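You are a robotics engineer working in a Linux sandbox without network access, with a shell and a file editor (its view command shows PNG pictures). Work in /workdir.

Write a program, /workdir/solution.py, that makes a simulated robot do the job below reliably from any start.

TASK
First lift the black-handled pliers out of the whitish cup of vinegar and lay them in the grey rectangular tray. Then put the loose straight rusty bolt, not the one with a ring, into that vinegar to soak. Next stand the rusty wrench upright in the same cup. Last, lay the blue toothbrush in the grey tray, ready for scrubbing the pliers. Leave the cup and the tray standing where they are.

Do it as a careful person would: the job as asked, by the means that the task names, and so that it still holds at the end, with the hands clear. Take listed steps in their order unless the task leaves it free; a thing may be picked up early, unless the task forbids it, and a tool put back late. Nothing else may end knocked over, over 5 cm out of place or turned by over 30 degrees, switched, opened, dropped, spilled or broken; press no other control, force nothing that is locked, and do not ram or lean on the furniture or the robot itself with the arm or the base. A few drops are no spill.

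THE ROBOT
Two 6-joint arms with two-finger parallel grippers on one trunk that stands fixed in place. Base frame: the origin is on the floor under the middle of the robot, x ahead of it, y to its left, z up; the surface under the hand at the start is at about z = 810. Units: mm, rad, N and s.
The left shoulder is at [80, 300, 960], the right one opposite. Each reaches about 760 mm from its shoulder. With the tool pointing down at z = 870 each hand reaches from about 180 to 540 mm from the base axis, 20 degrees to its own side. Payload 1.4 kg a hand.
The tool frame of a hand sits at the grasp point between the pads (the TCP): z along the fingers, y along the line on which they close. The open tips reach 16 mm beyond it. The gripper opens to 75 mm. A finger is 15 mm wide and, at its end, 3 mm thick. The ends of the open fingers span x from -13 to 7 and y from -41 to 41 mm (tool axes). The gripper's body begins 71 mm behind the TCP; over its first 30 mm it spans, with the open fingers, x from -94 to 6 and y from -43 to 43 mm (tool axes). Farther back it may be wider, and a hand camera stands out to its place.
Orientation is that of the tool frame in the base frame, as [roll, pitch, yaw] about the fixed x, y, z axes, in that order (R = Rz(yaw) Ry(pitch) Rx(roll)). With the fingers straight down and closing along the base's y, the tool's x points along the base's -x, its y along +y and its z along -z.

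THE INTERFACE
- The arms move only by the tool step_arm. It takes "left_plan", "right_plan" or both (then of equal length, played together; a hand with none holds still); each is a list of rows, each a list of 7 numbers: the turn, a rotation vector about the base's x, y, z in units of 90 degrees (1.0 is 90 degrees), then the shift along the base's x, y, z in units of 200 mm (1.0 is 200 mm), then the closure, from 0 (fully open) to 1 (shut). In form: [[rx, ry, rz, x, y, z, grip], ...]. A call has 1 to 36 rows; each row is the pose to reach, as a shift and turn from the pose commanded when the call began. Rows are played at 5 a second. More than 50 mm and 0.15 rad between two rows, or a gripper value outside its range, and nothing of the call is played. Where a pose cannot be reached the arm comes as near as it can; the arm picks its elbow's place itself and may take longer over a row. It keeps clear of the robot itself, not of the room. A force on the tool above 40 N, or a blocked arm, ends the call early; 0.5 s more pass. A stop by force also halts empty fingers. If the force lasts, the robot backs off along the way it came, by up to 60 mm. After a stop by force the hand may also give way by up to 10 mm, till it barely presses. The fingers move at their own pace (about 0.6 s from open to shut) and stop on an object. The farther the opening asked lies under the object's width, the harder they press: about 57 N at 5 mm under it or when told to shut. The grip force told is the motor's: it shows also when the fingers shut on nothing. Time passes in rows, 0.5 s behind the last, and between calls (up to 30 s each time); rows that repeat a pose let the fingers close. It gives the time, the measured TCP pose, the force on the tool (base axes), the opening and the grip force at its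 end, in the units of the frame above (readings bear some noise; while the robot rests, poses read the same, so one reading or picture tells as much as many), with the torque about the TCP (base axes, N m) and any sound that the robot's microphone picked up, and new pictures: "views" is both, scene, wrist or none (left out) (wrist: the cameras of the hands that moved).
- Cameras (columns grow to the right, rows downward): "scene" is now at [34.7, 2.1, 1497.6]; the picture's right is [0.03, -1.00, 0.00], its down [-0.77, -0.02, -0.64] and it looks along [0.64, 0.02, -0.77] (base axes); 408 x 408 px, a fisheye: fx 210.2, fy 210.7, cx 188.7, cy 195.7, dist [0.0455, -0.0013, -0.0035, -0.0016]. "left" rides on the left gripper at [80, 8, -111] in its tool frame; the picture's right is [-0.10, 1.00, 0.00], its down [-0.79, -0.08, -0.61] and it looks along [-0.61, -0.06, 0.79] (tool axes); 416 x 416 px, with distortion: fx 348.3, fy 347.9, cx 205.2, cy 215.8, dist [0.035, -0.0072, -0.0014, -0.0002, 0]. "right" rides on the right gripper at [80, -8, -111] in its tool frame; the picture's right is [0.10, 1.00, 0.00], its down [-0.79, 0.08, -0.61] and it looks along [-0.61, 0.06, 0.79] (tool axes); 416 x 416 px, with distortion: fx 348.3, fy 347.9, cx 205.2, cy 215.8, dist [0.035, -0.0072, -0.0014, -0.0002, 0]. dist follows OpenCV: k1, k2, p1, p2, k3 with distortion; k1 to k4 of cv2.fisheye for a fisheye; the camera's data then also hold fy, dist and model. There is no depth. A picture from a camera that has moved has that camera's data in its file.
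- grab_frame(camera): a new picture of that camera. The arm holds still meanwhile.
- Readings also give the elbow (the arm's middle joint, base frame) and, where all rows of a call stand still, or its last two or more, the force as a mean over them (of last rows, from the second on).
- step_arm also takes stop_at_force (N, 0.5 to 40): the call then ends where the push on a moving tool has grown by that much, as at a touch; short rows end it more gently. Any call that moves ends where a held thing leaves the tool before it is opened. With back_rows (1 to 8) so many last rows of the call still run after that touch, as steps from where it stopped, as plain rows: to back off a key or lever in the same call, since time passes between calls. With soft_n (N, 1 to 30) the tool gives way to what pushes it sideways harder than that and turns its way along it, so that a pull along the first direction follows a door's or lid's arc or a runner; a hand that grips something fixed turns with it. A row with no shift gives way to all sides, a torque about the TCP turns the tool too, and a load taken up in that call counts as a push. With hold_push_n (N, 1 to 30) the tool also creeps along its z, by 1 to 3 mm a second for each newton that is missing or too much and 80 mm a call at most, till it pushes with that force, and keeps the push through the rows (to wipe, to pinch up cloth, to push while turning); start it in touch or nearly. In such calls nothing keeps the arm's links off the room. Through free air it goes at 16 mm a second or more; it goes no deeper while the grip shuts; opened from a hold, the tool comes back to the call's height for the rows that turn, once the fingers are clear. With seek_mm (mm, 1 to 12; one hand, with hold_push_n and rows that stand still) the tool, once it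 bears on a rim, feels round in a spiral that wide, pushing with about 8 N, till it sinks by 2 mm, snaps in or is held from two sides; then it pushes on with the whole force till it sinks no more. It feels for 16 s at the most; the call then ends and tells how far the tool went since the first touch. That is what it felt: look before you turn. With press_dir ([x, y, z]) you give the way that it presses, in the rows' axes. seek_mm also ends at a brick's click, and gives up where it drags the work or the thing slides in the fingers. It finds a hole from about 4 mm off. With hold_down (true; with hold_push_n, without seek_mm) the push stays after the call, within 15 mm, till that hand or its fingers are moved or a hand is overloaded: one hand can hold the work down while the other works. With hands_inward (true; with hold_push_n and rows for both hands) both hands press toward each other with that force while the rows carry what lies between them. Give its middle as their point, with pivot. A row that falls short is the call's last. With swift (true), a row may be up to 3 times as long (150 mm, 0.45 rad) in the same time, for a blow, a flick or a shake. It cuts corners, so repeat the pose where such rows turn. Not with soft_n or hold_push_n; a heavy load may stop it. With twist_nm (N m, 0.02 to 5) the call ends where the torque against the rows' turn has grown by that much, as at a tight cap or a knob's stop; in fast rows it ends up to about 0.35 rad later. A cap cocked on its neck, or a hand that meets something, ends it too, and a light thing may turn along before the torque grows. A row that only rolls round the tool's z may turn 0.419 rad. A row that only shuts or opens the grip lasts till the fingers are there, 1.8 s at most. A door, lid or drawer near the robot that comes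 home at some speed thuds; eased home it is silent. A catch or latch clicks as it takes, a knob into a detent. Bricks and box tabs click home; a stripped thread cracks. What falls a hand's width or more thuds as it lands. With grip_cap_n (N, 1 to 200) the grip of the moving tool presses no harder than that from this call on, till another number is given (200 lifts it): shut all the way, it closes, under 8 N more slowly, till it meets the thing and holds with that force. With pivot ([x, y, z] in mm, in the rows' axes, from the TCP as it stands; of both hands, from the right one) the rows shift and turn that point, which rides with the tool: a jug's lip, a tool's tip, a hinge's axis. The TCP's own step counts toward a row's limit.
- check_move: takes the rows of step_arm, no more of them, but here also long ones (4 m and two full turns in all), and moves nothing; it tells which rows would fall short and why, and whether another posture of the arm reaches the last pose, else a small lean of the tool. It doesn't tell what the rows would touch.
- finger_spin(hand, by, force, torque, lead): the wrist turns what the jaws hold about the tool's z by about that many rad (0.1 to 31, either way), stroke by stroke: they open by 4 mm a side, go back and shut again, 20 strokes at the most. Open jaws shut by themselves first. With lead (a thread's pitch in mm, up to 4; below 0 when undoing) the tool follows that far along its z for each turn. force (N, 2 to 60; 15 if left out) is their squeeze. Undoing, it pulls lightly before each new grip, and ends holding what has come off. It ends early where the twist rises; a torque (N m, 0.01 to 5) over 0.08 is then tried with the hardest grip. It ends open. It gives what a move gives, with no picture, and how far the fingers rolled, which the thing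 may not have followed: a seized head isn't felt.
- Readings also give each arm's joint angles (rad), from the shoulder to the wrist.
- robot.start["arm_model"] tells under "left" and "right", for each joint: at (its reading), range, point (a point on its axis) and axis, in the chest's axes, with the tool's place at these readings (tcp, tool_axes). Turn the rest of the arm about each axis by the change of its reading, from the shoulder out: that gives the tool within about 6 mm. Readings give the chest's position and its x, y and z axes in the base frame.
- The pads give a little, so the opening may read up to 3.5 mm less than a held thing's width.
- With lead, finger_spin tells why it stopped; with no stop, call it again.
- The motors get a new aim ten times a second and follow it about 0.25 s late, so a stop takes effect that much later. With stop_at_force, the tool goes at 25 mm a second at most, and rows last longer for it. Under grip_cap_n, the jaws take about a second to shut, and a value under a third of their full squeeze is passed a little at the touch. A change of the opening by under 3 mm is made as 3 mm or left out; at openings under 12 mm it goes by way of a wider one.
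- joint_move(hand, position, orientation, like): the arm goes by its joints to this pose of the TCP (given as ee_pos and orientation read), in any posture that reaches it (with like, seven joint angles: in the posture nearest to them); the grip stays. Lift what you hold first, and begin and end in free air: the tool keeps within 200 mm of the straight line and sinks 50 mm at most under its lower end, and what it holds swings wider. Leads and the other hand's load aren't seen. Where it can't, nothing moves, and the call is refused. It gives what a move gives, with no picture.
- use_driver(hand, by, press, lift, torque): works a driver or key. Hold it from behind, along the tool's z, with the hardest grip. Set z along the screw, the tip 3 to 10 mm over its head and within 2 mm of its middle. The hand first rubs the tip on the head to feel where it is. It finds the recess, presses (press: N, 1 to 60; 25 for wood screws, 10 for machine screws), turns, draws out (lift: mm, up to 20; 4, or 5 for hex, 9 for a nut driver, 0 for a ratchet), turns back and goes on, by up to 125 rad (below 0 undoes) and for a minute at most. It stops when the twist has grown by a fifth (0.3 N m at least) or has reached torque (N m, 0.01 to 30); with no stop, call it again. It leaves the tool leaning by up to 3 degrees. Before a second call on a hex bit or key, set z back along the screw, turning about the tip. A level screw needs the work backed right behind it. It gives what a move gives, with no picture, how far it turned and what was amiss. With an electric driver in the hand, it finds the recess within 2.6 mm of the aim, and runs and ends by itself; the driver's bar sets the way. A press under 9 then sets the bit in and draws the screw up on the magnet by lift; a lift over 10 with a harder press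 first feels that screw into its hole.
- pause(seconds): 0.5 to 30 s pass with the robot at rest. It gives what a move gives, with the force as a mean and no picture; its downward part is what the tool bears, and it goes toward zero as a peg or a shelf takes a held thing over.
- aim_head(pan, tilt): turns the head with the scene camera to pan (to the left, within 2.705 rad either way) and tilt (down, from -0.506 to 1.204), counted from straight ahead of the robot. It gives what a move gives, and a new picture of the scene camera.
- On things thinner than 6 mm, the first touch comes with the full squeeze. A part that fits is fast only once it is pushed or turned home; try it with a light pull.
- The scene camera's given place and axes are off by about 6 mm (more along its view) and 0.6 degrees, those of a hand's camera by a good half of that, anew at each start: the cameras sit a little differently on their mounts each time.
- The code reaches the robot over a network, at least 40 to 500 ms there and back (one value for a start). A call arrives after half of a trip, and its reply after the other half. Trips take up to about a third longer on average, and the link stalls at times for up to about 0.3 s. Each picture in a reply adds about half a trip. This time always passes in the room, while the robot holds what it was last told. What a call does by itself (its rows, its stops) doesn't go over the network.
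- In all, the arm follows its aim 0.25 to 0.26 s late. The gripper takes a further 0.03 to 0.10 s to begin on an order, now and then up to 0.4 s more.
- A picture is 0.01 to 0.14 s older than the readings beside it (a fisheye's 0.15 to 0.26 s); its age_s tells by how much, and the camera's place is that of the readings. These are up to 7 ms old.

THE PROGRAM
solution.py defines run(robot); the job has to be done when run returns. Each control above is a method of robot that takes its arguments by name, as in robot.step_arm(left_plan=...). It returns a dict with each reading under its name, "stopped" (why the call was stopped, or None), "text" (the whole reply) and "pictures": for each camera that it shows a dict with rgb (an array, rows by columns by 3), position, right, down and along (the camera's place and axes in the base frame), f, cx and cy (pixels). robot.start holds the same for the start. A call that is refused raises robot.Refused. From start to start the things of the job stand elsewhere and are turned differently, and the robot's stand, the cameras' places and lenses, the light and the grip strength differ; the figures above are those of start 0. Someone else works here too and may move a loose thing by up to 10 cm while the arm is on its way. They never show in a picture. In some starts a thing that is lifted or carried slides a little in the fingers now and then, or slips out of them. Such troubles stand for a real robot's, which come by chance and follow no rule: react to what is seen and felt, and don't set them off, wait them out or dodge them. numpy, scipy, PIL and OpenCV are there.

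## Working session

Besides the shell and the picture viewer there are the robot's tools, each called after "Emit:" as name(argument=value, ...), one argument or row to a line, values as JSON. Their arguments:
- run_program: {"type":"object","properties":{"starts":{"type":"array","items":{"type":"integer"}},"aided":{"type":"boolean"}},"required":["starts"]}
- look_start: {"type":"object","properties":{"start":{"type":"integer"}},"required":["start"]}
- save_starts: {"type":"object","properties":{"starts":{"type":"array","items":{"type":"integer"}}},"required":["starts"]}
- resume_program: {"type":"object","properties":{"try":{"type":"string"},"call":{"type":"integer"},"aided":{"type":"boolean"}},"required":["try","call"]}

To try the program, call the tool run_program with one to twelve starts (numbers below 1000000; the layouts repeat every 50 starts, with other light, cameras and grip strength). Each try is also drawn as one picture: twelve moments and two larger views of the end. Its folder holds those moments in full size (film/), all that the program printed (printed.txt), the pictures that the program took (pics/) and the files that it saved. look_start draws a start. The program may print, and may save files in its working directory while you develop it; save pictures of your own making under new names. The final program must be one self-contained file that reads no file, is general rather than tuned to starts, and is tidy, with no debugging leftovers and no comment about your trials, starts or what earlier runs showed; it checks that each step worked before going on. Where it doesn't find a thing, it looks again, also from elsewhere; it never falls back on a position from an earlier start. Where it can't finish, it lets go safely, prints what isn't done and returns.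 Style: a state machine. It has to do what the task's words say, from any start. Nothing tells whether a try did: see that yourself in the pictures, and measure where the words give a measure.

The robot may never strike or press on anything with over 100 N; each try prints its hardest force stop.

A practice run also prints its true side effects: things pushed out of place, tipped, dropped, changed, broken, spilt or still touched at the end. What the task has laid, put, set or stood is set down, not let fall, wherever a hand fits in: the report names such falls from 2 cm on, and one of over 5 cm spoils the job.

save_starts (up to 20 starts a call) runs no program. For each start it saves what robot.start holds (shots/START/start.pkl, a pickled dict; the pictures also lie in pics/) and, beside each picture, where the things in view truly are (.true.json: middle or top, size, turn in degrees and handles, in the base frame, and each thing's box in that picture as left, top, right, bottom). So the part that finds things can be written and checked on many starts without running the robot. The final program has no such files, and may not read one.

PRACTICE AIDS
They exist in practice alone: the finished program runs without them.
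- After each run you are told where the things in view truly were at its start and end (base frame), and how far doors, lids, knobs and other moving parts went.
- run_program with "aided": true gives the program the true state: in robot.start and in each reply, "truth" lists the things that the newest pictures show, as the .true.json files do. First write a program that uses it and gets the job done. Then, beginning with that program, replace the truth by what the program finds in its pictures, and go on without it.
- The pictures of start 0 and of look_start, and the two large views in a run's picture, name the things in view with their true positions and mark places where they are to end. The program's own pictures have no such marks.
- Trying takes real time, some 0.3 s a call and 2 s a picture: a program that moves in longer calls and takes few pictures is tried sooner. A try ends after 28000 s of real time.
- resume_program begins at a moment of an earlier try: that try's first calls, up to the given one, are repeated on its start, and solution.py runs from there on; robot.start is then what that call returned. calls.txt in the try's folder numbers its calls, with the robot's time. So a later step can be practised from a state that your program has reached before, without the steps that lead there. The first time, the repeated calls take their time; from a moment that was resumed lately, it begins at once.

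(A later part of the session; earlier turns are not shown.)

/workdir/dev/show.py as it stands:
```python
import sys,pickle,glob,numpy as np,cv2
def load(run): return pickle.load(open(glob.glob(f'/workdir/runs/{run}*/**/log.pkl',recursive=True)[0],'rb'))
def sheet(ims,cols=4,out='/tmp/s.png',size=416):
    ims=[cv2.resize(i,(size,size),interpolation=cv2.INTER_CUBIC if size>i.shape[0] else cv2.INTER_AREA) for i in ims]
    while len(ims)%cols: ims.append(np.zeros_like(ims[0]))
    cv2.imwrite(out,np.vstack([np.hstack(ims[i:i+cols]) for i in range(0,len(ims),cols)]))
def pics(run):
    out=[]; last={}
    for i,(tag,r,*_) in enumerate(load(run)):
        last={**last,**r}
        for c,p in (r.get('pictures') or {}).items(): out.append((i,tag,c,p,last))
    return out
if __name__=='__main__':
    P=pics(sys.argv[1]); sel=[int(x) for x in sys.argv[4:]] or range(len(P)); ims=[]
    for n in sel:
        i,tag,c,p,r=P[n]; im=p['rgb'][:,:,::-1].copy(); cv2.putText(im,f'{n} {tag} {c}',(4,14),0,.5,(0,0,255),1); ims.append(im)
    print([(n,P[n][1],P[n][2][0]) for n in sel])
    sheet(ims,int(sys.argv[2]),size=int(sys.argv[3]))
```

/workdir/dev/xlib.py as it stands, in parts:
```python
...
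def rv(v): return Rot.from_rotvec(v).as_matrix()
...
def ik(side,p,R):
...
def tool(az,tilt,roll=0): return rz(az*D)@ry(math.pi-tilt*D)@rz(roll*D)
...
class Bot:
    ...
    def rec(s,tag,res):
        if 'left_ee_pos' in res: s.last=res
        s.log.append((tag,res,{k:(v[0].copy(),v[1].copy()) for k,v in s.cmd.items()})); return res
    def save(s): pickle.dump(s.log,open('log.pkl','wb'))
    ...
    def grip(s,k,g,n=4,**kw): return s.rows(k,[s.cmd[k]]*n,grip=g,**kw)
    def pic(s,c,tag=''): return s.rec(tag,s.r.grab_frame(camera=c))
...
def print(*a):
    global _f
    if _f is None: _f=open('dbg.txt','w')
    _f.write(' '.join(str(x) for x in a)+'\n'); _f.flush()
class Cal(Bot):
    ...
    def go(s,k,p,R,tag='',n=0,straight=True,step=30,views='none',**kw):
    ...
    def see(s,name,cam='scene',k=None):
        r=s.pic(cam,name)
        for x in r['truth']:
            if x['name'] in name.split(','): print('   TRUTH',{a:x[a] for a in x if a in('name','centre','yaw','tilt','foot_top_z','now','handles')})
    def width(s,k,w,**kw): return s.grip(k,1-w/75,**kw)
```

Emit:
run_program(
  starts=[0],
  aided=true,
)

```text
start 0: the program crashed; ended at 22 s after 18 calls; force stops 0; side effects: pliers is still touched; pliers arm is still touched; picture: runs/007_start0/film.png
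truly, at the start (base frame, mm): long-nose pliers middle [678.0, 54.0, 889.0], turned -155.0 degrees; soaking tray middle [692.0, -139.0, 832.0], turned 69.0 degrees; coach bolt middle [487.0, -144.0, 822.0], turned 37.0 degrees; fish print cup middle [667.0, 60.0, 877.0], turned -90.0 degrees; old wrench middle [457.0, 0.0, 814.0], turned 79.0 degrees; blue toothbrush middle [647.0, -404.0, 818.0], turned 46.0 degrees; eye bolt middle [707.0, 350.0, 814.0], turned -60.0 degrees; green toothbrush middle [590.0, -600.0, 818.0], turned -70.0 degrees
truly, at the end (base frame, mm): long-nose pliers middle [546.0, -168.0, 992.0], turned -165.0 degrees; soaking tray middle [692.0, -139.0, 832.0], turned 69.0 degrees; coach bolt middle [487.0, -144.0, 822.0], turned 37.0 degrees; fish print cup middle [666.0, 59.0, 877.0], turned -88.0 degrees; old wrench middle [457.0, 0.0, 814.0], turned 79.0 degrees; blue toothbrush middle [647.0, -404.0, 818.0], turned 46.0 degrees; pliers handle middle [540.0, -143.0, 997.0], turned to -0.0 degrees (shut 0.0, open 42.0); rinse cup middle [897.0, -250.0, 877.0], turned -60.0 degrees
truly, parts that move: pliers handle turns from 0 (shut) to 42 (open) degrees: -0 at the start, -0 to -0 on the way, -0 at the end
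Traceback (most recent call last):
  File "solution.py", line 19, in run
    b.go(k,[520,-200,960],tool(12,10),'flat',straight=False); b.see(PL); b.pic('right','flat')
    ~~~~^^^^^^^^^^^^^^^^^^^^^^^^^^^^^^^^^^^^^^^^^^^^^^^^^^^^
  File "/workdir/dev/xlib.py", line 95, in go
    pr,Rr=s.toread(k,p,R)
          ~~~~~~~~^^^^^^^
  File "/workdir/dev/xlib.py", line 92, in toread
    if q is None: raise Exception(f'no ik {k} {p}')
                  ^^^^^^^^^^^^^^^^^^^^^^^^^^^^^^^^^
Exception: no ik right [520, -200, 960]
```

```bash
cd /workdir; cut -c1-170 runs/007_start0/dbg.txt | tail -n +6 | grep -v 'pliers handle'; python3 dev/show.py 007 4 416 4 5 6 7
```

```text
pre2         t=9.0 right p=[687.2  79.1 999.5] dp=[-2.42  2.57  7.46] dR=[ 0.29 -0.68  0.12] F=[-14.5, -8.4, -0.5] op=75.0 gf=0.0 
pre2+        t=9.9 right p=[690.1  73.8 994.6] dp=[-0.61  1.74  8.79] dR=[ 0.49 -1.06  0.11] F=[-7.6, -5.0, 1.2] op=75.0 gf=0.1 
   true [686.53  78.35 986.42] err [ 1.73 -0.45  1.03]
at           t=11.1 right p=[687.6  73.8 967.7] dp=[-1.55  0.76  8.26] dR=[ 0.05 -0.3   0.11] F=[2.9, 1.8, 2.1] op=75.0 gf=0.0 
at+          t=11.9 right p=[688.3  74.3 965.7] dp=[-1.79  0.27  5.72] dR=[ 0.12 -0.57  0.21] F=[-12.3, -9.1, -0.2] op=75.0 gf=0.1 
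at+          t=12.7 right p=[688.5  75.2 967.5] dp=[-1.83  0.69  4.99] dR=[ 0.37 -0.38  0.21] F=[-10.6, -7.0, -0.4] op=75.0 gf=0.1 
   true [684.58  79.46 959.81] err [-0.22  0.67 -0.58]
   TRUTH {'name': 'long-nose pliers', 'centre': [678.0, 54.0, 889.0], 'yaw': -155.0, 'tilt': 70, 'foot_top_z': [811.0, 967.0]}
shut         t=15.3 right p=[689.1  74.8 969.1] dp=[-1.23  0.29  6.59] dR=[ 0.24 -0.57  0.17] F=[-7.1, -4.3, 0.1] op=60.3 gf=56.5 
   TRUTH {'name': 'long-nose pliers', 'centre': [678.0, 55.0, 889.0], 'yaw': -154.0, 'tilt': 71, 'foot_top_z': [811.0, 967.0]}
up           t=17.3 right p=[683.3  72.1 985.9] dp=[ -1.77  -1.39 -32.36] dR=[-2.04  3.21  0.17] F=[5.6, 3.8, -2.4] op=60.0 gf=56.5 
   true [679.94  76.11 978.5 ] err [ -1.86  -1.68 -31.89]
   TRUTH {'name': 'long-nose pliers', 'centre': [670.0, 49.0, 904.0], 'yaw': -152.0, 'tilt': 69, 'foot_top_z': [827.0, 982.0]}
up           t=19.6 right p=[ 678.4   69.4 1099. ] dp=[  1.53  -0.31 -29.33] dR=[-1.98  3.21  0.24] F=[-7.8, -6.3, -4.6] op=60.0 gf=56.5 
   true [ 675.63   74.59 1091.66] err [  0.82  -0.2  -28.73]
   TRUTH {'name': 'long-nose pliers', 'centre': [679.0, 53.0, 1016.0], 'yaw': -149.0, 'tilt': 80, 'foot_top_z': [935.0, 1097.0]}
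over         t=22.0 right p=[ 563.4 -153.1 1071.6] dp=[ -0.06   1.45 -15.72] dR=[-0.74  2.06 -0.09] F=[6.6, 2.5, 1.3] op=60.0 gf=56.5 
   true [ 559.74 -148.19 1064.27] err [ -0.26   1.81 -15.73]
   TRUTH {'name': 'long-nose pliers', 'centre': [546.0, -168.0, 992.0], 'yaw': -165.0, 'tilt': 72, 'foot_top_z': [913.0, 1071.0]}
[(4, 'long-nose pliers,pliers handle', 'r'), (5, 'long-nose pliers,pliers handle', 'r'), (6, 'long-nose pliers,pliers handle', 's'), (7, 'long-nose pliers,pliers handle', 's')]
```

View /tmp/s.png

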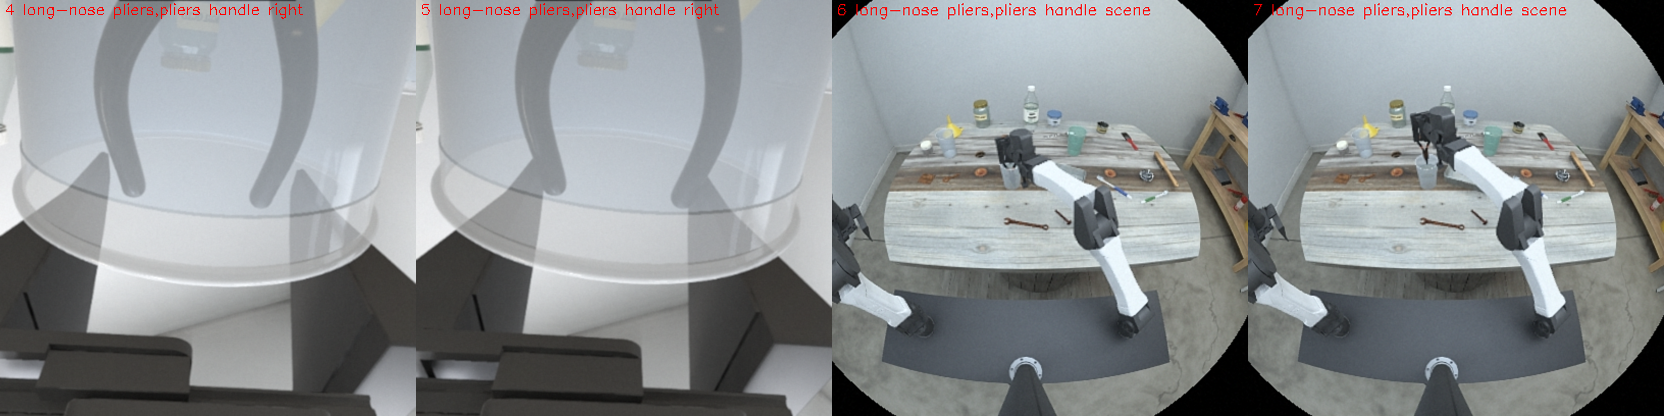

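```bash
cd /workdir && cat > solution.py <<'E'
import sys; sys.path.insert(0,'/workdir/dev')
from xlib import *
def run(robot):
    robot.start=robot.pause(seconds=0.5)
    b=Cal(robot); PL='long-nose pliers'; k='right'; b.g[k]=1.
    try:
        b.go(k,[480,-200,940],tool(12,10),'flat',straight=False); b.see(PL); b.pic('right','flat')
        b.rec('p',robot.pause(seconds=10)); b.see(PL)
        # lay in the tray: nose to the left
        nose=np.array([math.cos(82*D),math.sin(82*D),0]); z=np.array([0,0,-1.]); R0=np.array([nose,np.cross(z,nose),z]).T
        R=rv(nose*-25*D)@rv(np.cross([0,0,1],nose)*15*D)@R0
        p=np.array([668,-212,835.])
        print(R[:,2],ik(k,p,R))
        b.go(k,p+[-40,0,70],R,'above',straight=False); b.go(k,p+[0,0,50],R,'above',n=2); b.see(PL)
        b.go(k,p,R,'down',n=1,step=10); b.see(PL); b.pic('right','down')
        b.width(k,72,tag='open'); b.see(PL)
        b.go(k,p+[-30,0,70],R,'up'); b.see(PL)
        b.go(k,[400,-220,950],tool(20,10),'back',straight=False)
        # bolt by its head, dropped from above the rim
        c=np.array([487,-144,822.]); u=np.array([math.cos(37*D),math.sin(37*D),0])
        tip=c+u*33
        R=tool(37,10); p=tip*[1,1,0]+[0,0,827]
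        b.width(k,45)
        b.go(k,p+[0,0,40],R,'over',n=1); b.go(k,p,R,'down',n=2,step=10)
        b.grip(k,1.0,n=6,tag='shut'); b.pic('right','shut')
        b.go(k,p+[0,0,110],tool(37,25),'up',step=15); b.see('coach bolt')
        b.go(k,[600,20,1060],tool(30,85),'near',straight=False); b.see('coach bolt')
        b.go(k,[662,57,1040],tool(30,85),'cup',n=2); b.see('coach bolt')
        b.width(k,40,tag='open'); b.see('coach bolt')
        b.go(k,[500,-100,1060],tool(25,60),'back',straight=False); b.see('coach bolt,fish print cup')
        b.go(k,[590,15,1000],tool(30,45),'look',straight=False); b.see('coach bolt,fish print cup','right')
    finally:
        b.save()
E
```

```text
(no output)
```

Emit:
resume_program(
  try="runs/007_start0",
  call=18,
  aided=true,
)

```text
start 0: the program crashed; ended at 40 s after 7 calls; force stops 0; side effects: soak tray was pushed out of place; pliers is still touched; pliers arm is still touched; picture: runs/008_start0/film.png
truly, at the start (base frame, mm): long-nose pliers middle [678.0, 54.0, 889.0], turned -155.0 degrees; soaking tray middle [692.0, -139.0, 832.0], turned 69.0 degrees; coach bolt middle [487.0, -144.0, 822.0], turned 37.0 degrees; fish print cup middle [667.0, 60.0, 877.0], turned -90.0 degrees; old wrench middle [457.0, 0.0, 814.0], turned 79.0 degrees; blue toothbrush middle [647.0, -404.0, 818.0], turned 46.0 degrees; eye bolt middle [707.0, 350.0, 814.0], turned -60.0 degrees; green toothbrush middle [590.0, -600.0, 818.0], turned -70.0 degrees
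truly, at the end (base frame, mm): long-nose pliers middle [642.0, -165.0, 861.0], turned 61.0 degrees; soaking tray middle [744.0, -150.0, 832.0], turned 80.0 degrees; coach bolt middle [487.0, -144.0, 822.0], turned 38.0 degrees; fish print cup middle [666.0, 59.0, 877.0], turned -88.0 degrees; old wrench middle [457.0, 0.0, 814.0], turned 79.0 degrees; blue toothbrush middle [647.0, -404.0, 818.0], turned 46.0 degrees; pliers handle middle [664.0, -171.0, 875.0], turned to -0.0 degrees (shut 0.0, open 42.0); rinse cup middle [897.0, -250.0, 877.0], turned -60.0 degrees; green toothbrush middle [590.0, -600.0, 818.0], turned -70.0 degrees; steel scourer middle [720.0, -600.0, 827.0], turned -90.0 degrees; spoon middle [1037.0, -190.0, 819.0], turned -82.0 degrees
truly, parts that move: pliers handle turns from 0 (shut) to 42 (open) degrees: -0 at the start, -0 to -0 on the way, -0 at the end
Traceback (most recent call last):
  File "solution.py", line 14, in run
    b.go(k,p+[-40,0,70],R,'above',straight=False); b.go(k,p+[0,0,50],R,'above',n=2); b.see(PL)
                                                   ~~~~^^^^^^^^^^^^^^^^^^^^^^^^^^^^
  File "/workdir/dev/xlib.py", line 95, in go
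    pr,Rr=s.toread(k,p,R)
          ~~~~~~~~^^^^^^^
  File "/workdir/dev/xlib.py", line 92, in toread
    if q is None: raise Exception(f'no ik {k} {p}')
                  ^^^^^^^^^^^^^^^^^^^^^^^^^^^^^^^^^
Exception: no ik right [ 668. -212.  885.]
```

```bash
cd /workdir; cut -c1-170 runs/008_start0/dbg.txt; python3 dev/show.py 008 4 416
```

```text
flat         t=25.5 right p=[ 482.9 -203.7  957.7] dp=[-1.98  0.6  13.98] dR=[ 0.89 -2.1   0.65] F=[-7.9, -1.3, -4.7] op=59.7 gf=53.8 
   true [ 477.99 -199.37  953.58] err [-2.01  0.63 13.58]
   TRUTH {'name': 'long-nose pliers', 'centre': [432.0, -223.0, 898.0], 'yaw': -170.0, 'tilt': 49, 'foot_top_z': [832.0, 964.0]}
   TRUTH {'name': 'long-nose pliers', 'centre': [434.0, -223.0, 897.0], 'yaw': -170.0, 'tilt': 51, 'foot_top_z': [830.0, 964.0]}
[ 0.37 -0.31 -0.88] [0.18 1.23 0.53 1.04 0.38 1.89]
above        t=40.4 right p=[ 619.2 -212.5  918.7] dp=[-8.36 -0.55 10.15] dR=[-2.27  2.15  0.11] F=[-12.7, -3.9, -4.7] op=59.4 gf=52.8 
   true [ 619.67 -212.81  914.93] err [-8.33 -0.81  9.93]
[(0, 'long-nose pliers', 's'), (1, 'flat', 'r'), (2, 'long-nose pliers', 's')]
```

View /tmp/s.png

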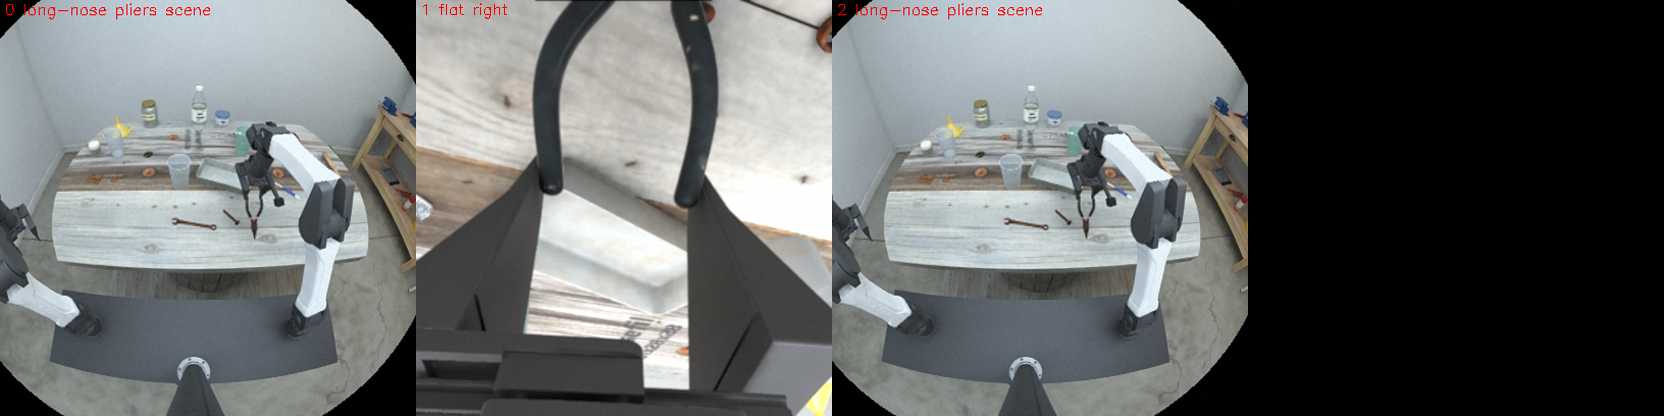

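```bash
cd /workdir && cat > solution.py <<'E'
import sys; sys.path.insert(0,'/workdir/dev')
from xlib import *
def run(robot):
    robot.start=robot.pause(seconds=0.5)
    b=Cal(robot); PL='long-nose pliers'; k='right'; b.g[k]=1.
    try:
        b.go(k,[480,-300,1000],tool(0,25),'hang',straight=False); b.see(PL)
        for f in (25,12,7):
            b.grip(k,1.0,n=8,grip_cap_n=f,tag=f'cap{f}'); b.see(PL)
        b.pic('right','hang')
        b.grip(k,1.0,n=3,grip_cap_n=20,tag=f'cap20')
        # nose down at (480,-300), then back toward the robot
        L=150; N=np.array([478,-300,810.]); R=tool(0,25)
        for a in (90,75,60,45,30,15,5):
            g=N+L*np.array([-math.cos(a*D),0,math.sin(a*D)])+[0,0,3]-R[:,2]*9
            b.go(k,g,R,f'arc{a}',n=1,step=10); b.see(PL)
        b.pic('right','down')
        b.width(k,75,tag='open',grip_cap_n=200); b.see(PL)
        b.go(k,g+[0,0,70],R,'up'); b.see(PL); b.pic('right','lying')
        b.go(k,[400,-220,950],tool(20,10),'back',straight=False)
        # bolt by its head, dropped from above the rim
        c=np.array([487,-144,822.]); u=np.array([math.cos(37*D),math.sin(37*D),0])
        tip=c+u*33
        R=tool(37,10); p=tip*[1,1,0]+[0,0,827]
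        b.width(k,45)
        b.go(k,p+[0,0,40],R,'over',n=1); b.go(k,p,R,'down',n=2,step=10)
        b.grip(k,1.0,n=6,tag='shut'); b.pic('right','shut')
        b.go(k,p+[0,0,110],tool(37,25),'up',step=15); b.see('coach bolt')
        b.go(k,[600,20,1080],tool(30,85),'near',straight=False); b.see('coach bolt')
        b.go(k,[660,55,1050],tool(30,85),'cup',n=2); b.see('coach bolt')
        b.width(k,40,tag='open'); b.see('coach bolt')
        b.go(k,[500,-100,1060],tool(25,60),'back',straight=False); b.see('coach bolt,fish print cup')
        b.go(k,[590,15,1000],tool(30,45),'look',straight=False); b.see('coach bolt,fish print cup','right')
    finally:
        b.save()
E
```

```text
(no output)
```

Emit:
resume_program(
  try="runs/007_start0",
  call=18,
  aided=true,
)

```text
start 0: the program crashed; ended at 74 s after 56 calls; force stops 0; side effects: pliers was dropped, not set down; long-nose pliers was let fall 10 cm into its place; picture: runs/009_start0/film.png
truly, at the start (base frame, mm): long-nose pliers middle [678.0, 54.0, 889.0], turned -155.0 degrees; soaking tray middle [692.0, -139.0, 832.0], turned 69.0 degrees; coach bolt middle [487.0, -144.0, 822.0], turned 37.0 degrees; fish print cup middle [667.0, 60.0, 877.0], turned -90.0 degrees; old wrench middle [457.0, 0.0, 814.0], turned 79.0 degrees; blue toothbrush middle [647.0, -404.0, 818.0], turned 46.0 degrees; eye bolt middle [707.0, 350.0, 814.0], turned -60.0 degrees; green toothbrush middle [590.0, -600.0, 818.0], turned -70.0 degrees
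truly, at the end (base frame, mm): long-nose pliers middle [527.0, -301.0, 815.0], turned 3.0 degrees; soaking tray middle [692.0, -139.0, 832.0], turned 69.0 degrees; fish print cup middle [667.0, 60.0, 877.0], turned -88.0 degrees; old wrench middle [457.0, 0.0, 814.0], turned 79.0 degrees; pliers handle middle [521.0, -275.0, 816.0], turned to 0.0 degrees (shut 0.0, open 42.0)
truly, parts that move: pliers handle turns from 0 (shut) to 42 (open) degrees: -0 at the start, -0 to -0 on the way, 0 at the end
Traceback (most recent call last):
  File "solution.py", line 33, in run
    b.go(k,[590,15,1000],tool(30,45),'look',straight=False); b.see('coach bolt,fish print cup','right')
    ~~~~^^^^^^^^^^^^^^^^^^^^^^^^^^^^^^^^^^^^^^^^^^^^^^^^^^^
  File "/workdir/dev/xlib.py", line 95, in go
    pr,Rr=s.toread(k,p,R)
          ~~~~~~~~^^^^^^^
  File "/workdir/dev/xlib.py", line 92, in toread
    if q is None: raise Exception(f'no ik {k} {p}')
                  ^^^^^^^^^^^^^^^^^^^^^^^^^^^^^^^^^
Exception: no ik right [590, 15, 1000]
```

```bash
cd /workdir; grep -v '^   true' runs/009_start0/dbg.txt | sed -e "s/dR=.*op=/op=/" -e "s/'name': //" | cut -c1-150; python3 dev/show.py 009 4 416 4 12 15 16
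```

```text
hang         t=25.3 right p=[ 480.7 -304.7 1017.9] dp=[-2.78  0.6  13.16] op=60.0 gf=56.0 
   TRUTH {'long-nose pliers', 'centre': [420.0, -312.0, 968.0], 'yaw': 179.0, 'tilt': 36, 'foot_top_z': [914.0, 1021.0]}
STOP cap25 stopped in row 3 (right hand): the held thing left the tool; the commanded pose is now the measured one
cap25        t=26.6 right p=[ 479.7 -303.9 1017.6] dp=[-3.78  1.4  12.86] op=44.1 gf=0.0 
   TRUTH {'long-nose pliers', 'centre': [527.0, -300.0, 818.0], 'yaw': 4.0, 'tilt': 178, 'foot_top_z': [809.0, 827.0]}
cap12        t=29.0 right p=[ 479.7 -305.  1017. ] dp=[ 0.  -1.1 -0.6] op=0.6 gf=0.0 
   TRUTH {'long-nose pliers', 'centre': [527.0, -301.0, 815.0], 'yaw': 3.0, 'tilt': 179, 'foot_top_z': [808.0, 823.0]}
cap7         t=31.4 right p=[ 479.5 -304.7 1017.1] dp=[-0.2 -0.8 -0.5] op=0.6 gf=0.0 
   TRUTH {'long-nose pliers', 'centre': [527.0, -301.0, 815.0], 'yaw': 3.0, 'tilt': 179, 'foot_top_z': [808.0, 823.0]}
cap20        t=32.9 right p=[ 479.5 -304.7 1017.1] dp=[-0.2 -0.8 -0.5] op=0.6 gf=0.0 
arc90        t=34.5 right p=[ 478.4 -305.   978.5] dp=[ 0.1  -0.5   2.09] op=0.6 gf=0.1 
arc90+       t=35.3 right p=[ 478.4 -305.1  978.2] dp=[ 0.4  -0.3   4.39] op=0.6 gf=0.1 
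   TRUTH {'long-nose pliers', 'centre': [527.0, -301.0, 815.0], 'yaw': 3.0, 'tilt': 179, 'foot_top_z': [808.0, 823.0]}
arc75        t=36.9 right p=[ 439.6 -305.4  965.2] dp=[ 0.55 -0.42 -1.15] op=0.6 gf=0.1 
arc75+       t=37.7 right p=[ 439.4 -305.6  969.6] dp=[ 0.49 -0.75 -2.28] op=0.6 gf=0.1 
   TRUTH {'long-nose pliers', 'centre': [527.0, -301.0, 815.0], 'yaw': 3.0, 'tilt': 179, 'foot_top_z': [808.0, 823.0]}
arc60        t=39.3 right p=[ 403.7 -304.8  956.5] dp=[ 0.67 -0.29 -1.46] op=0.6 gf=0.1 
   TRUTH {'long-nose pliers', 'centre': [527.0, -301.0, 815.0], 'yaw': 3.0, 'tilt': 179, 'foot_top_z': [808.0, 823.0]}
arc45        t=40.8 right p=[ 372.7 -305.   932.3] dp=[ 0.59 -0.04 -0.9 ] op=0.6 gf=0.1 
   TRUTH {'long-nose pliers', 'centre': [527.0, -301.0, 815.0], 'yaw': 3.0, 'tilt': 179, 'foot_top_z': [808.0, 823.0]}
arc30        t=42.4 right p=[ 349.1 -305.4  901.8] dp=[ 0.35 -0.21  0.37] op=0.6 gf=0.1 
arc30+       t=43.2 right p=[ 348.8 -305.1  900.2] dp=[-0.19 -0.08  0.03] op=0.6 gf=0.0 
   TRUTH {'long-nose pliers', 'centre': [527.0, -301.0, 815.0], 'yaw': 3.0, 'tilt': 179, 'foot_top_z': [808.0, 823.0]}
arc15        t=44.8 right p=[ 336.1 -306.4  867.7] dp=[ 1.05 -1.26  3.6 ] op=0.6 gf=0.1 
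arc15+       t=45.6 right p=[ 336.1 -305.3  863.7] dp=[ 2.29 -1.33  3.18] op=0.6 gf=0.0 
   TRUTH {'long-nose pliers', 'centre': [527.0, -301.0, 815.0], 'yaw': 3.0, 'tilt': 179, 'foot_top_z': [808.0, 823.0]}
arc5         t=46.9 right p=[ 331.3 -304.9  838. ] dp=[ 2.91 -1.01  3.02] op=0.6 gf=0.0 
   TRUTH {'long-nose pliers', 'centre': [527.0, -301.0, 815.0], 'yaw': 3.0, 'tilt': 179, 'foot_top_z': [808.0, 823.0]}
open         t=49.1 right p=[ 330.2 -304.8  836.4] dp=[ 1.81 -0.91  1.42] op=75.0 gf=0.0 
   TRUTH {'long-nose pliers', 'centre': [527.0, -301.0, 815.0], 'yaw': 3.0, 'tilt': 179, 'foot_top_z': [808.0, 823.0]}
up           t=50.4 right p=[ 328.6 -305.9  903.4] dp=[-1.06 -0.68 -5.23] op=75.0 gf=0.0 
   TRUTH {'long-nose pliers', 'centre': [527.0, -301.0, 815.0], 'yaw': 3.0, 'tilt': 179, 'foot_top_z': [808.0, 823.0]}
back         t=52.2 right p=[ 404.5 -226.8  954.3] dp=[-1.33 -2.84  0.68] op=75.0 gf=0.1 
             t=53.8 right p=[ 404.8 -226.6  954. ] dp=[-1.03 -2.64  0.38] op=45.0 gf=0.0 
over         t=55.7 right p=[ 524.  -124.9  874.5] dp=[ 2.77 -0.6   4.04] op=45.0 gf=0.1 
over+        t=56.5 right p=[ 522.1 -125.9  872.9] dp=[4.68 0.44 6.1 ] op=45.0 gf=0.0 
down         t=58.1 right p=[ 517.5 -127.4  827.9] dp=[ 1.52 -0.21  3.19] op=45.0 gf=0.0 
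down+        t=59.1 right p=[ 520.4 -127.4  832. ] dp=[ 1.27 -0.85  4.38] op=45.0 gf=0.0 
down+        t=59.9 right p=[ 519.9 -126.4  830.8] dp=[ 0.51 -0.49  4.37] op=45.0 gf=0.1 
shut         t=62.1 right p=[ 520.3 -126.8  831.1] dp=[ 0.91 -0.89  4.67] op=8.4 gf=56.8 
up           t=64.5 right p=[ 518.3 -126.6  933.4] dp=[-1.69  0.53 -8.4 ] op=8.4 gf=57.6 
   TRUTH {'coach bolt', 'centre': [491.0, -147.0, 915.0], 'yaw': 34.0, 'tilt': 25, 'foot_top_z': [891.0, 940.0]}
near         t=67.1 right p=[ 608.3   14.9 1074.5] dp=[  4.41  -1.12 -13.31] op=8.4 gf=56.8 
   TRUTH {'coach bolt', 'centre': [608.0, 9.0, 1033.0], 'yaw': 23.0, 'tilt': 74, 'foot_top_z': [987.0, 1078.0]}
cup          t=68.4 right p=[ 659.5   49.  1067.6] dp=[ 0.19 -3.01 -3.65] op=8.4 gf=57.0 
cup+         t=69.2 right p=[ 663.6   51.1 1060.8] dp=[ 0.06 -2.79 -0.8 ] op=8.4 gf=56.7 
cup+         t=70.0 right p=[ 663.8   51.6 1061.9] dp=[ 0.13 -2.07  3.16] op=8.4 gf=56.7 
   TRUTH {'coach bolt', 'centre': [665.0, 47.0, 1020.0], 'yaw': 22.0, 'tilt': 76, 'foot_top_z': [974.0, 1065.0]}
open         t=71.8 right p=[ 664.1   51.2 1061.5] dp=[ 0.43 -2.47  2.76] op=40.5 gf=0.0 
   TRUTH {'coach bolt', 'centre': [671.0, 62.0, 850.0], 'yaw': 54.0, 'tilt': 54, 'foot_top_z': [809.0, 892.0]}
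back         t=74.0 right p=[ 508.2 -101.2 1066.7] dp=[ 3.73  2.63 -0.18] op=40.5 gf=0.1 
   TRUTH {'coach bolt', 'centre': [671.0, 62.0, 850.0], 'yaw': 54.0, 'tilt': 54, 'foot_top_z': [809.0, 892.0]}
   TRUTH {'fish print cup', 'centre': [667.0, 60.0, 877.0], 'yaw': -88.0, 'tilt': 0, 'foot_top_z': [810.0, 944.0]}
[(4, 'hang', 'r'), (12, 'down', 'r'), (15, 'lying', 'r'), (16, 'shut', 'r')]
```

View /tmp/s.png

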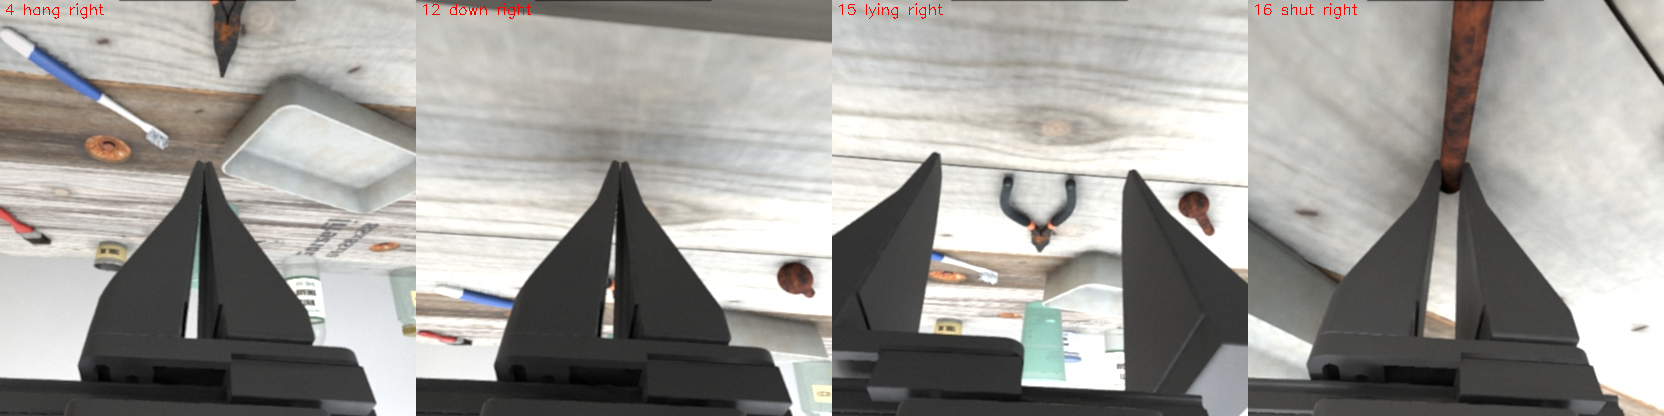

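```bash
cd /workdir/dev && cat > fr.py <<'E'
from xlib import *; from show import *
import builtins; print=builtins.print
for run in ('005_start0','005_start50','005_start100','006'):
  L=load(run)
  for k in ('left','right'):
    E=[];S=[]; prev=None
    for tag,r,cmd in L:
        if k+'_ee_pos' not in r: continue
        qc=ik(k,*cmd[k]); qm=ik(k,np.array(r[k+'_ee_pos']),Rot.from_euler('xyz',r[k+'_orientation']).as_matrix())
        if qc is None or qm is None: prev=None; continue
        if prev is not None and abs(qc-prev).max()>1e-4: E.append((qm-qc)/D); S.append((qc-prev)/D)
        prev=qc
    E=np.array(E);S=np.array(S)
    if len(E)<5: continue
    out=''
    for j in range(6):
        up=E[S[:,j]>3,j]; dn=E[S[:,j]<-3,j]
        out+=f' | {up.mean():5.2f}({up.std():.2f}) {dn.mean():5.2f}({dn.std():.2f})' if len(up) and len(dn) else ' | -'
    print(run[-4:],k[0],out)
    if run=='006' and k=='right':
        for e,s in zip(E,S): print(s.round(1),e.round(2))
E
python3 fr.py
```

```text
art0 l  | -0.08(0.12)  0.18(0.15) | -0.52(0.30)  0.75(0.26) | -0.51(0.39)  0.31(0.47) | -0.09(0.19)  0.44(0.35) | -0.29(0.08)  0.29(0.06) | -0.28(0.13)  0.33(0.20)
art0 r  | -0.21(0.19)  0.18(0.10) | -0.70(0.29)  0.77(0.37) | -0.62(0.36)  0.77(0.56) | -0.42(0.41)  0.42(0.26) | -0.41(0.00)  0.40(0.12) | -0.34(0.17)  0.38(0.16)
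rt50 l  | -0.10(0.17)  0.11(0.16) | -0.48(0.17)  0.60(0.19) | -0.23(0.31)  0.46(0.54) | -0.28(0.34)  0.27(0.18) | -0.23(0.12)  0.19(0.10) | -0.37(0.08)  0.22(0.12)
rt50 r  | -0.17(0.12)  0.24(0.09) | -0.43(0.26)  0.70(0.23) | -0.37(0.32) -0.02(0.52) | -0.03(0.31)  0.28(0.25) | -0.35(0.07)  0.33(0.09) | -0.34(0.08)  0.26(0.12)
t100 l  | -0.13(0.13)  0.12(0.10) | -0.58(0.19)  0.84(0.14) | -0.44(0.33)  0.19(0.29) | -0.12(0.20)  0.35(0.32) | -0.20(0.15)  0.34(0.14) | -0.34(0.11)  0.36(0.13)
t100 r  | -0.33(0.07)  0.12(0.18) | -0.78(0.09)  0.71(0.22) | -0.40(0.18)  0.68(0.19) | -0.33(0.12)  0.31(0.14) | -0.47(0.09)  0.15(0.04) | -0.34(0.11)  0.13(0.11)
006 r  | -0.22(0.13)  0.06(0.00) | -0.50(0.17)  0.44(0.34) | -0.05(0.44)  0.37(0.39) | -0.59(0.16)  0.44(0.32) | -0.05(0.00)  0.18(0.14) | -
[ 14.5 -24.7  10.2 -26.5   0.   -6. ] [-0.41  0.45 -0.02  0.03 -0.14  0.23]
[ 19.   41.7 -24.7 -57.    9.6   2.2] [-0.11 -0.57  0.73  0.25 -0.05 -0.2 ]
[ -0.5  11.6 -17.3   5.7  -0.5  -0.1] [ 0.24 -0.7   0.47 -0.48  0.3  -0.13]
[-0.4 -0.   1.  -0.3 -0.4  0.1] [ 0.36 -0.76 -0.45  0.09  0.45 -0.2 ]
[-0.1  0.1  0.9 -0.6 -0.1  0.1] [ 0.39 -0.68 -0.19 -0.21  0.62 -0.24]
[ -1.  -42.8  33.5  38.3  -2.5   3. ] [ 0.24  0.02  0.41 -0.82  0.12 -0.21]
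[-17.7   4.7  -7.4  42.5  -6.7 -11.1] [ 0.06 -0.52  0.56 -0.48  0.04  0.05]
[  5.5  18.5  -8.5  -9.6  -1.9 -11.3] [-0.15 -0.23 -0.28  0.86  0.18  0.37]
[ 0.2 -0.3  0.9 -1.  -0.2 -0.3] [-0.24  0.05 -0.61  0.28  0.31  0.49]
[ 0.2  2.4  5.5 -7.5  0.2  0.7] [-0.33 -0.56 -0.77  0.6   0.04 -0.11]
[ 0.   0.8 -0.1  0.1 -0.1 -0.2] [-0.14 -0.33 -0.33  0.37  0.18  0.14]
[-0.2 -0.3 -0.4  0.2 -0.1 -0.3] [-0.13 -0.15  0.09  0.15 -0.04 -0.  ]
[-0.  -0.2 -0.4  0.2  0.2  0.1] [-0.22 -0.02  0.45 -0.06 -0.05 -0.12]
[ -2.2 -19.    4.6   0.3  -5.3  -0.6] [0.35 0.85 0.18 0.1  0.32 0.19]
```

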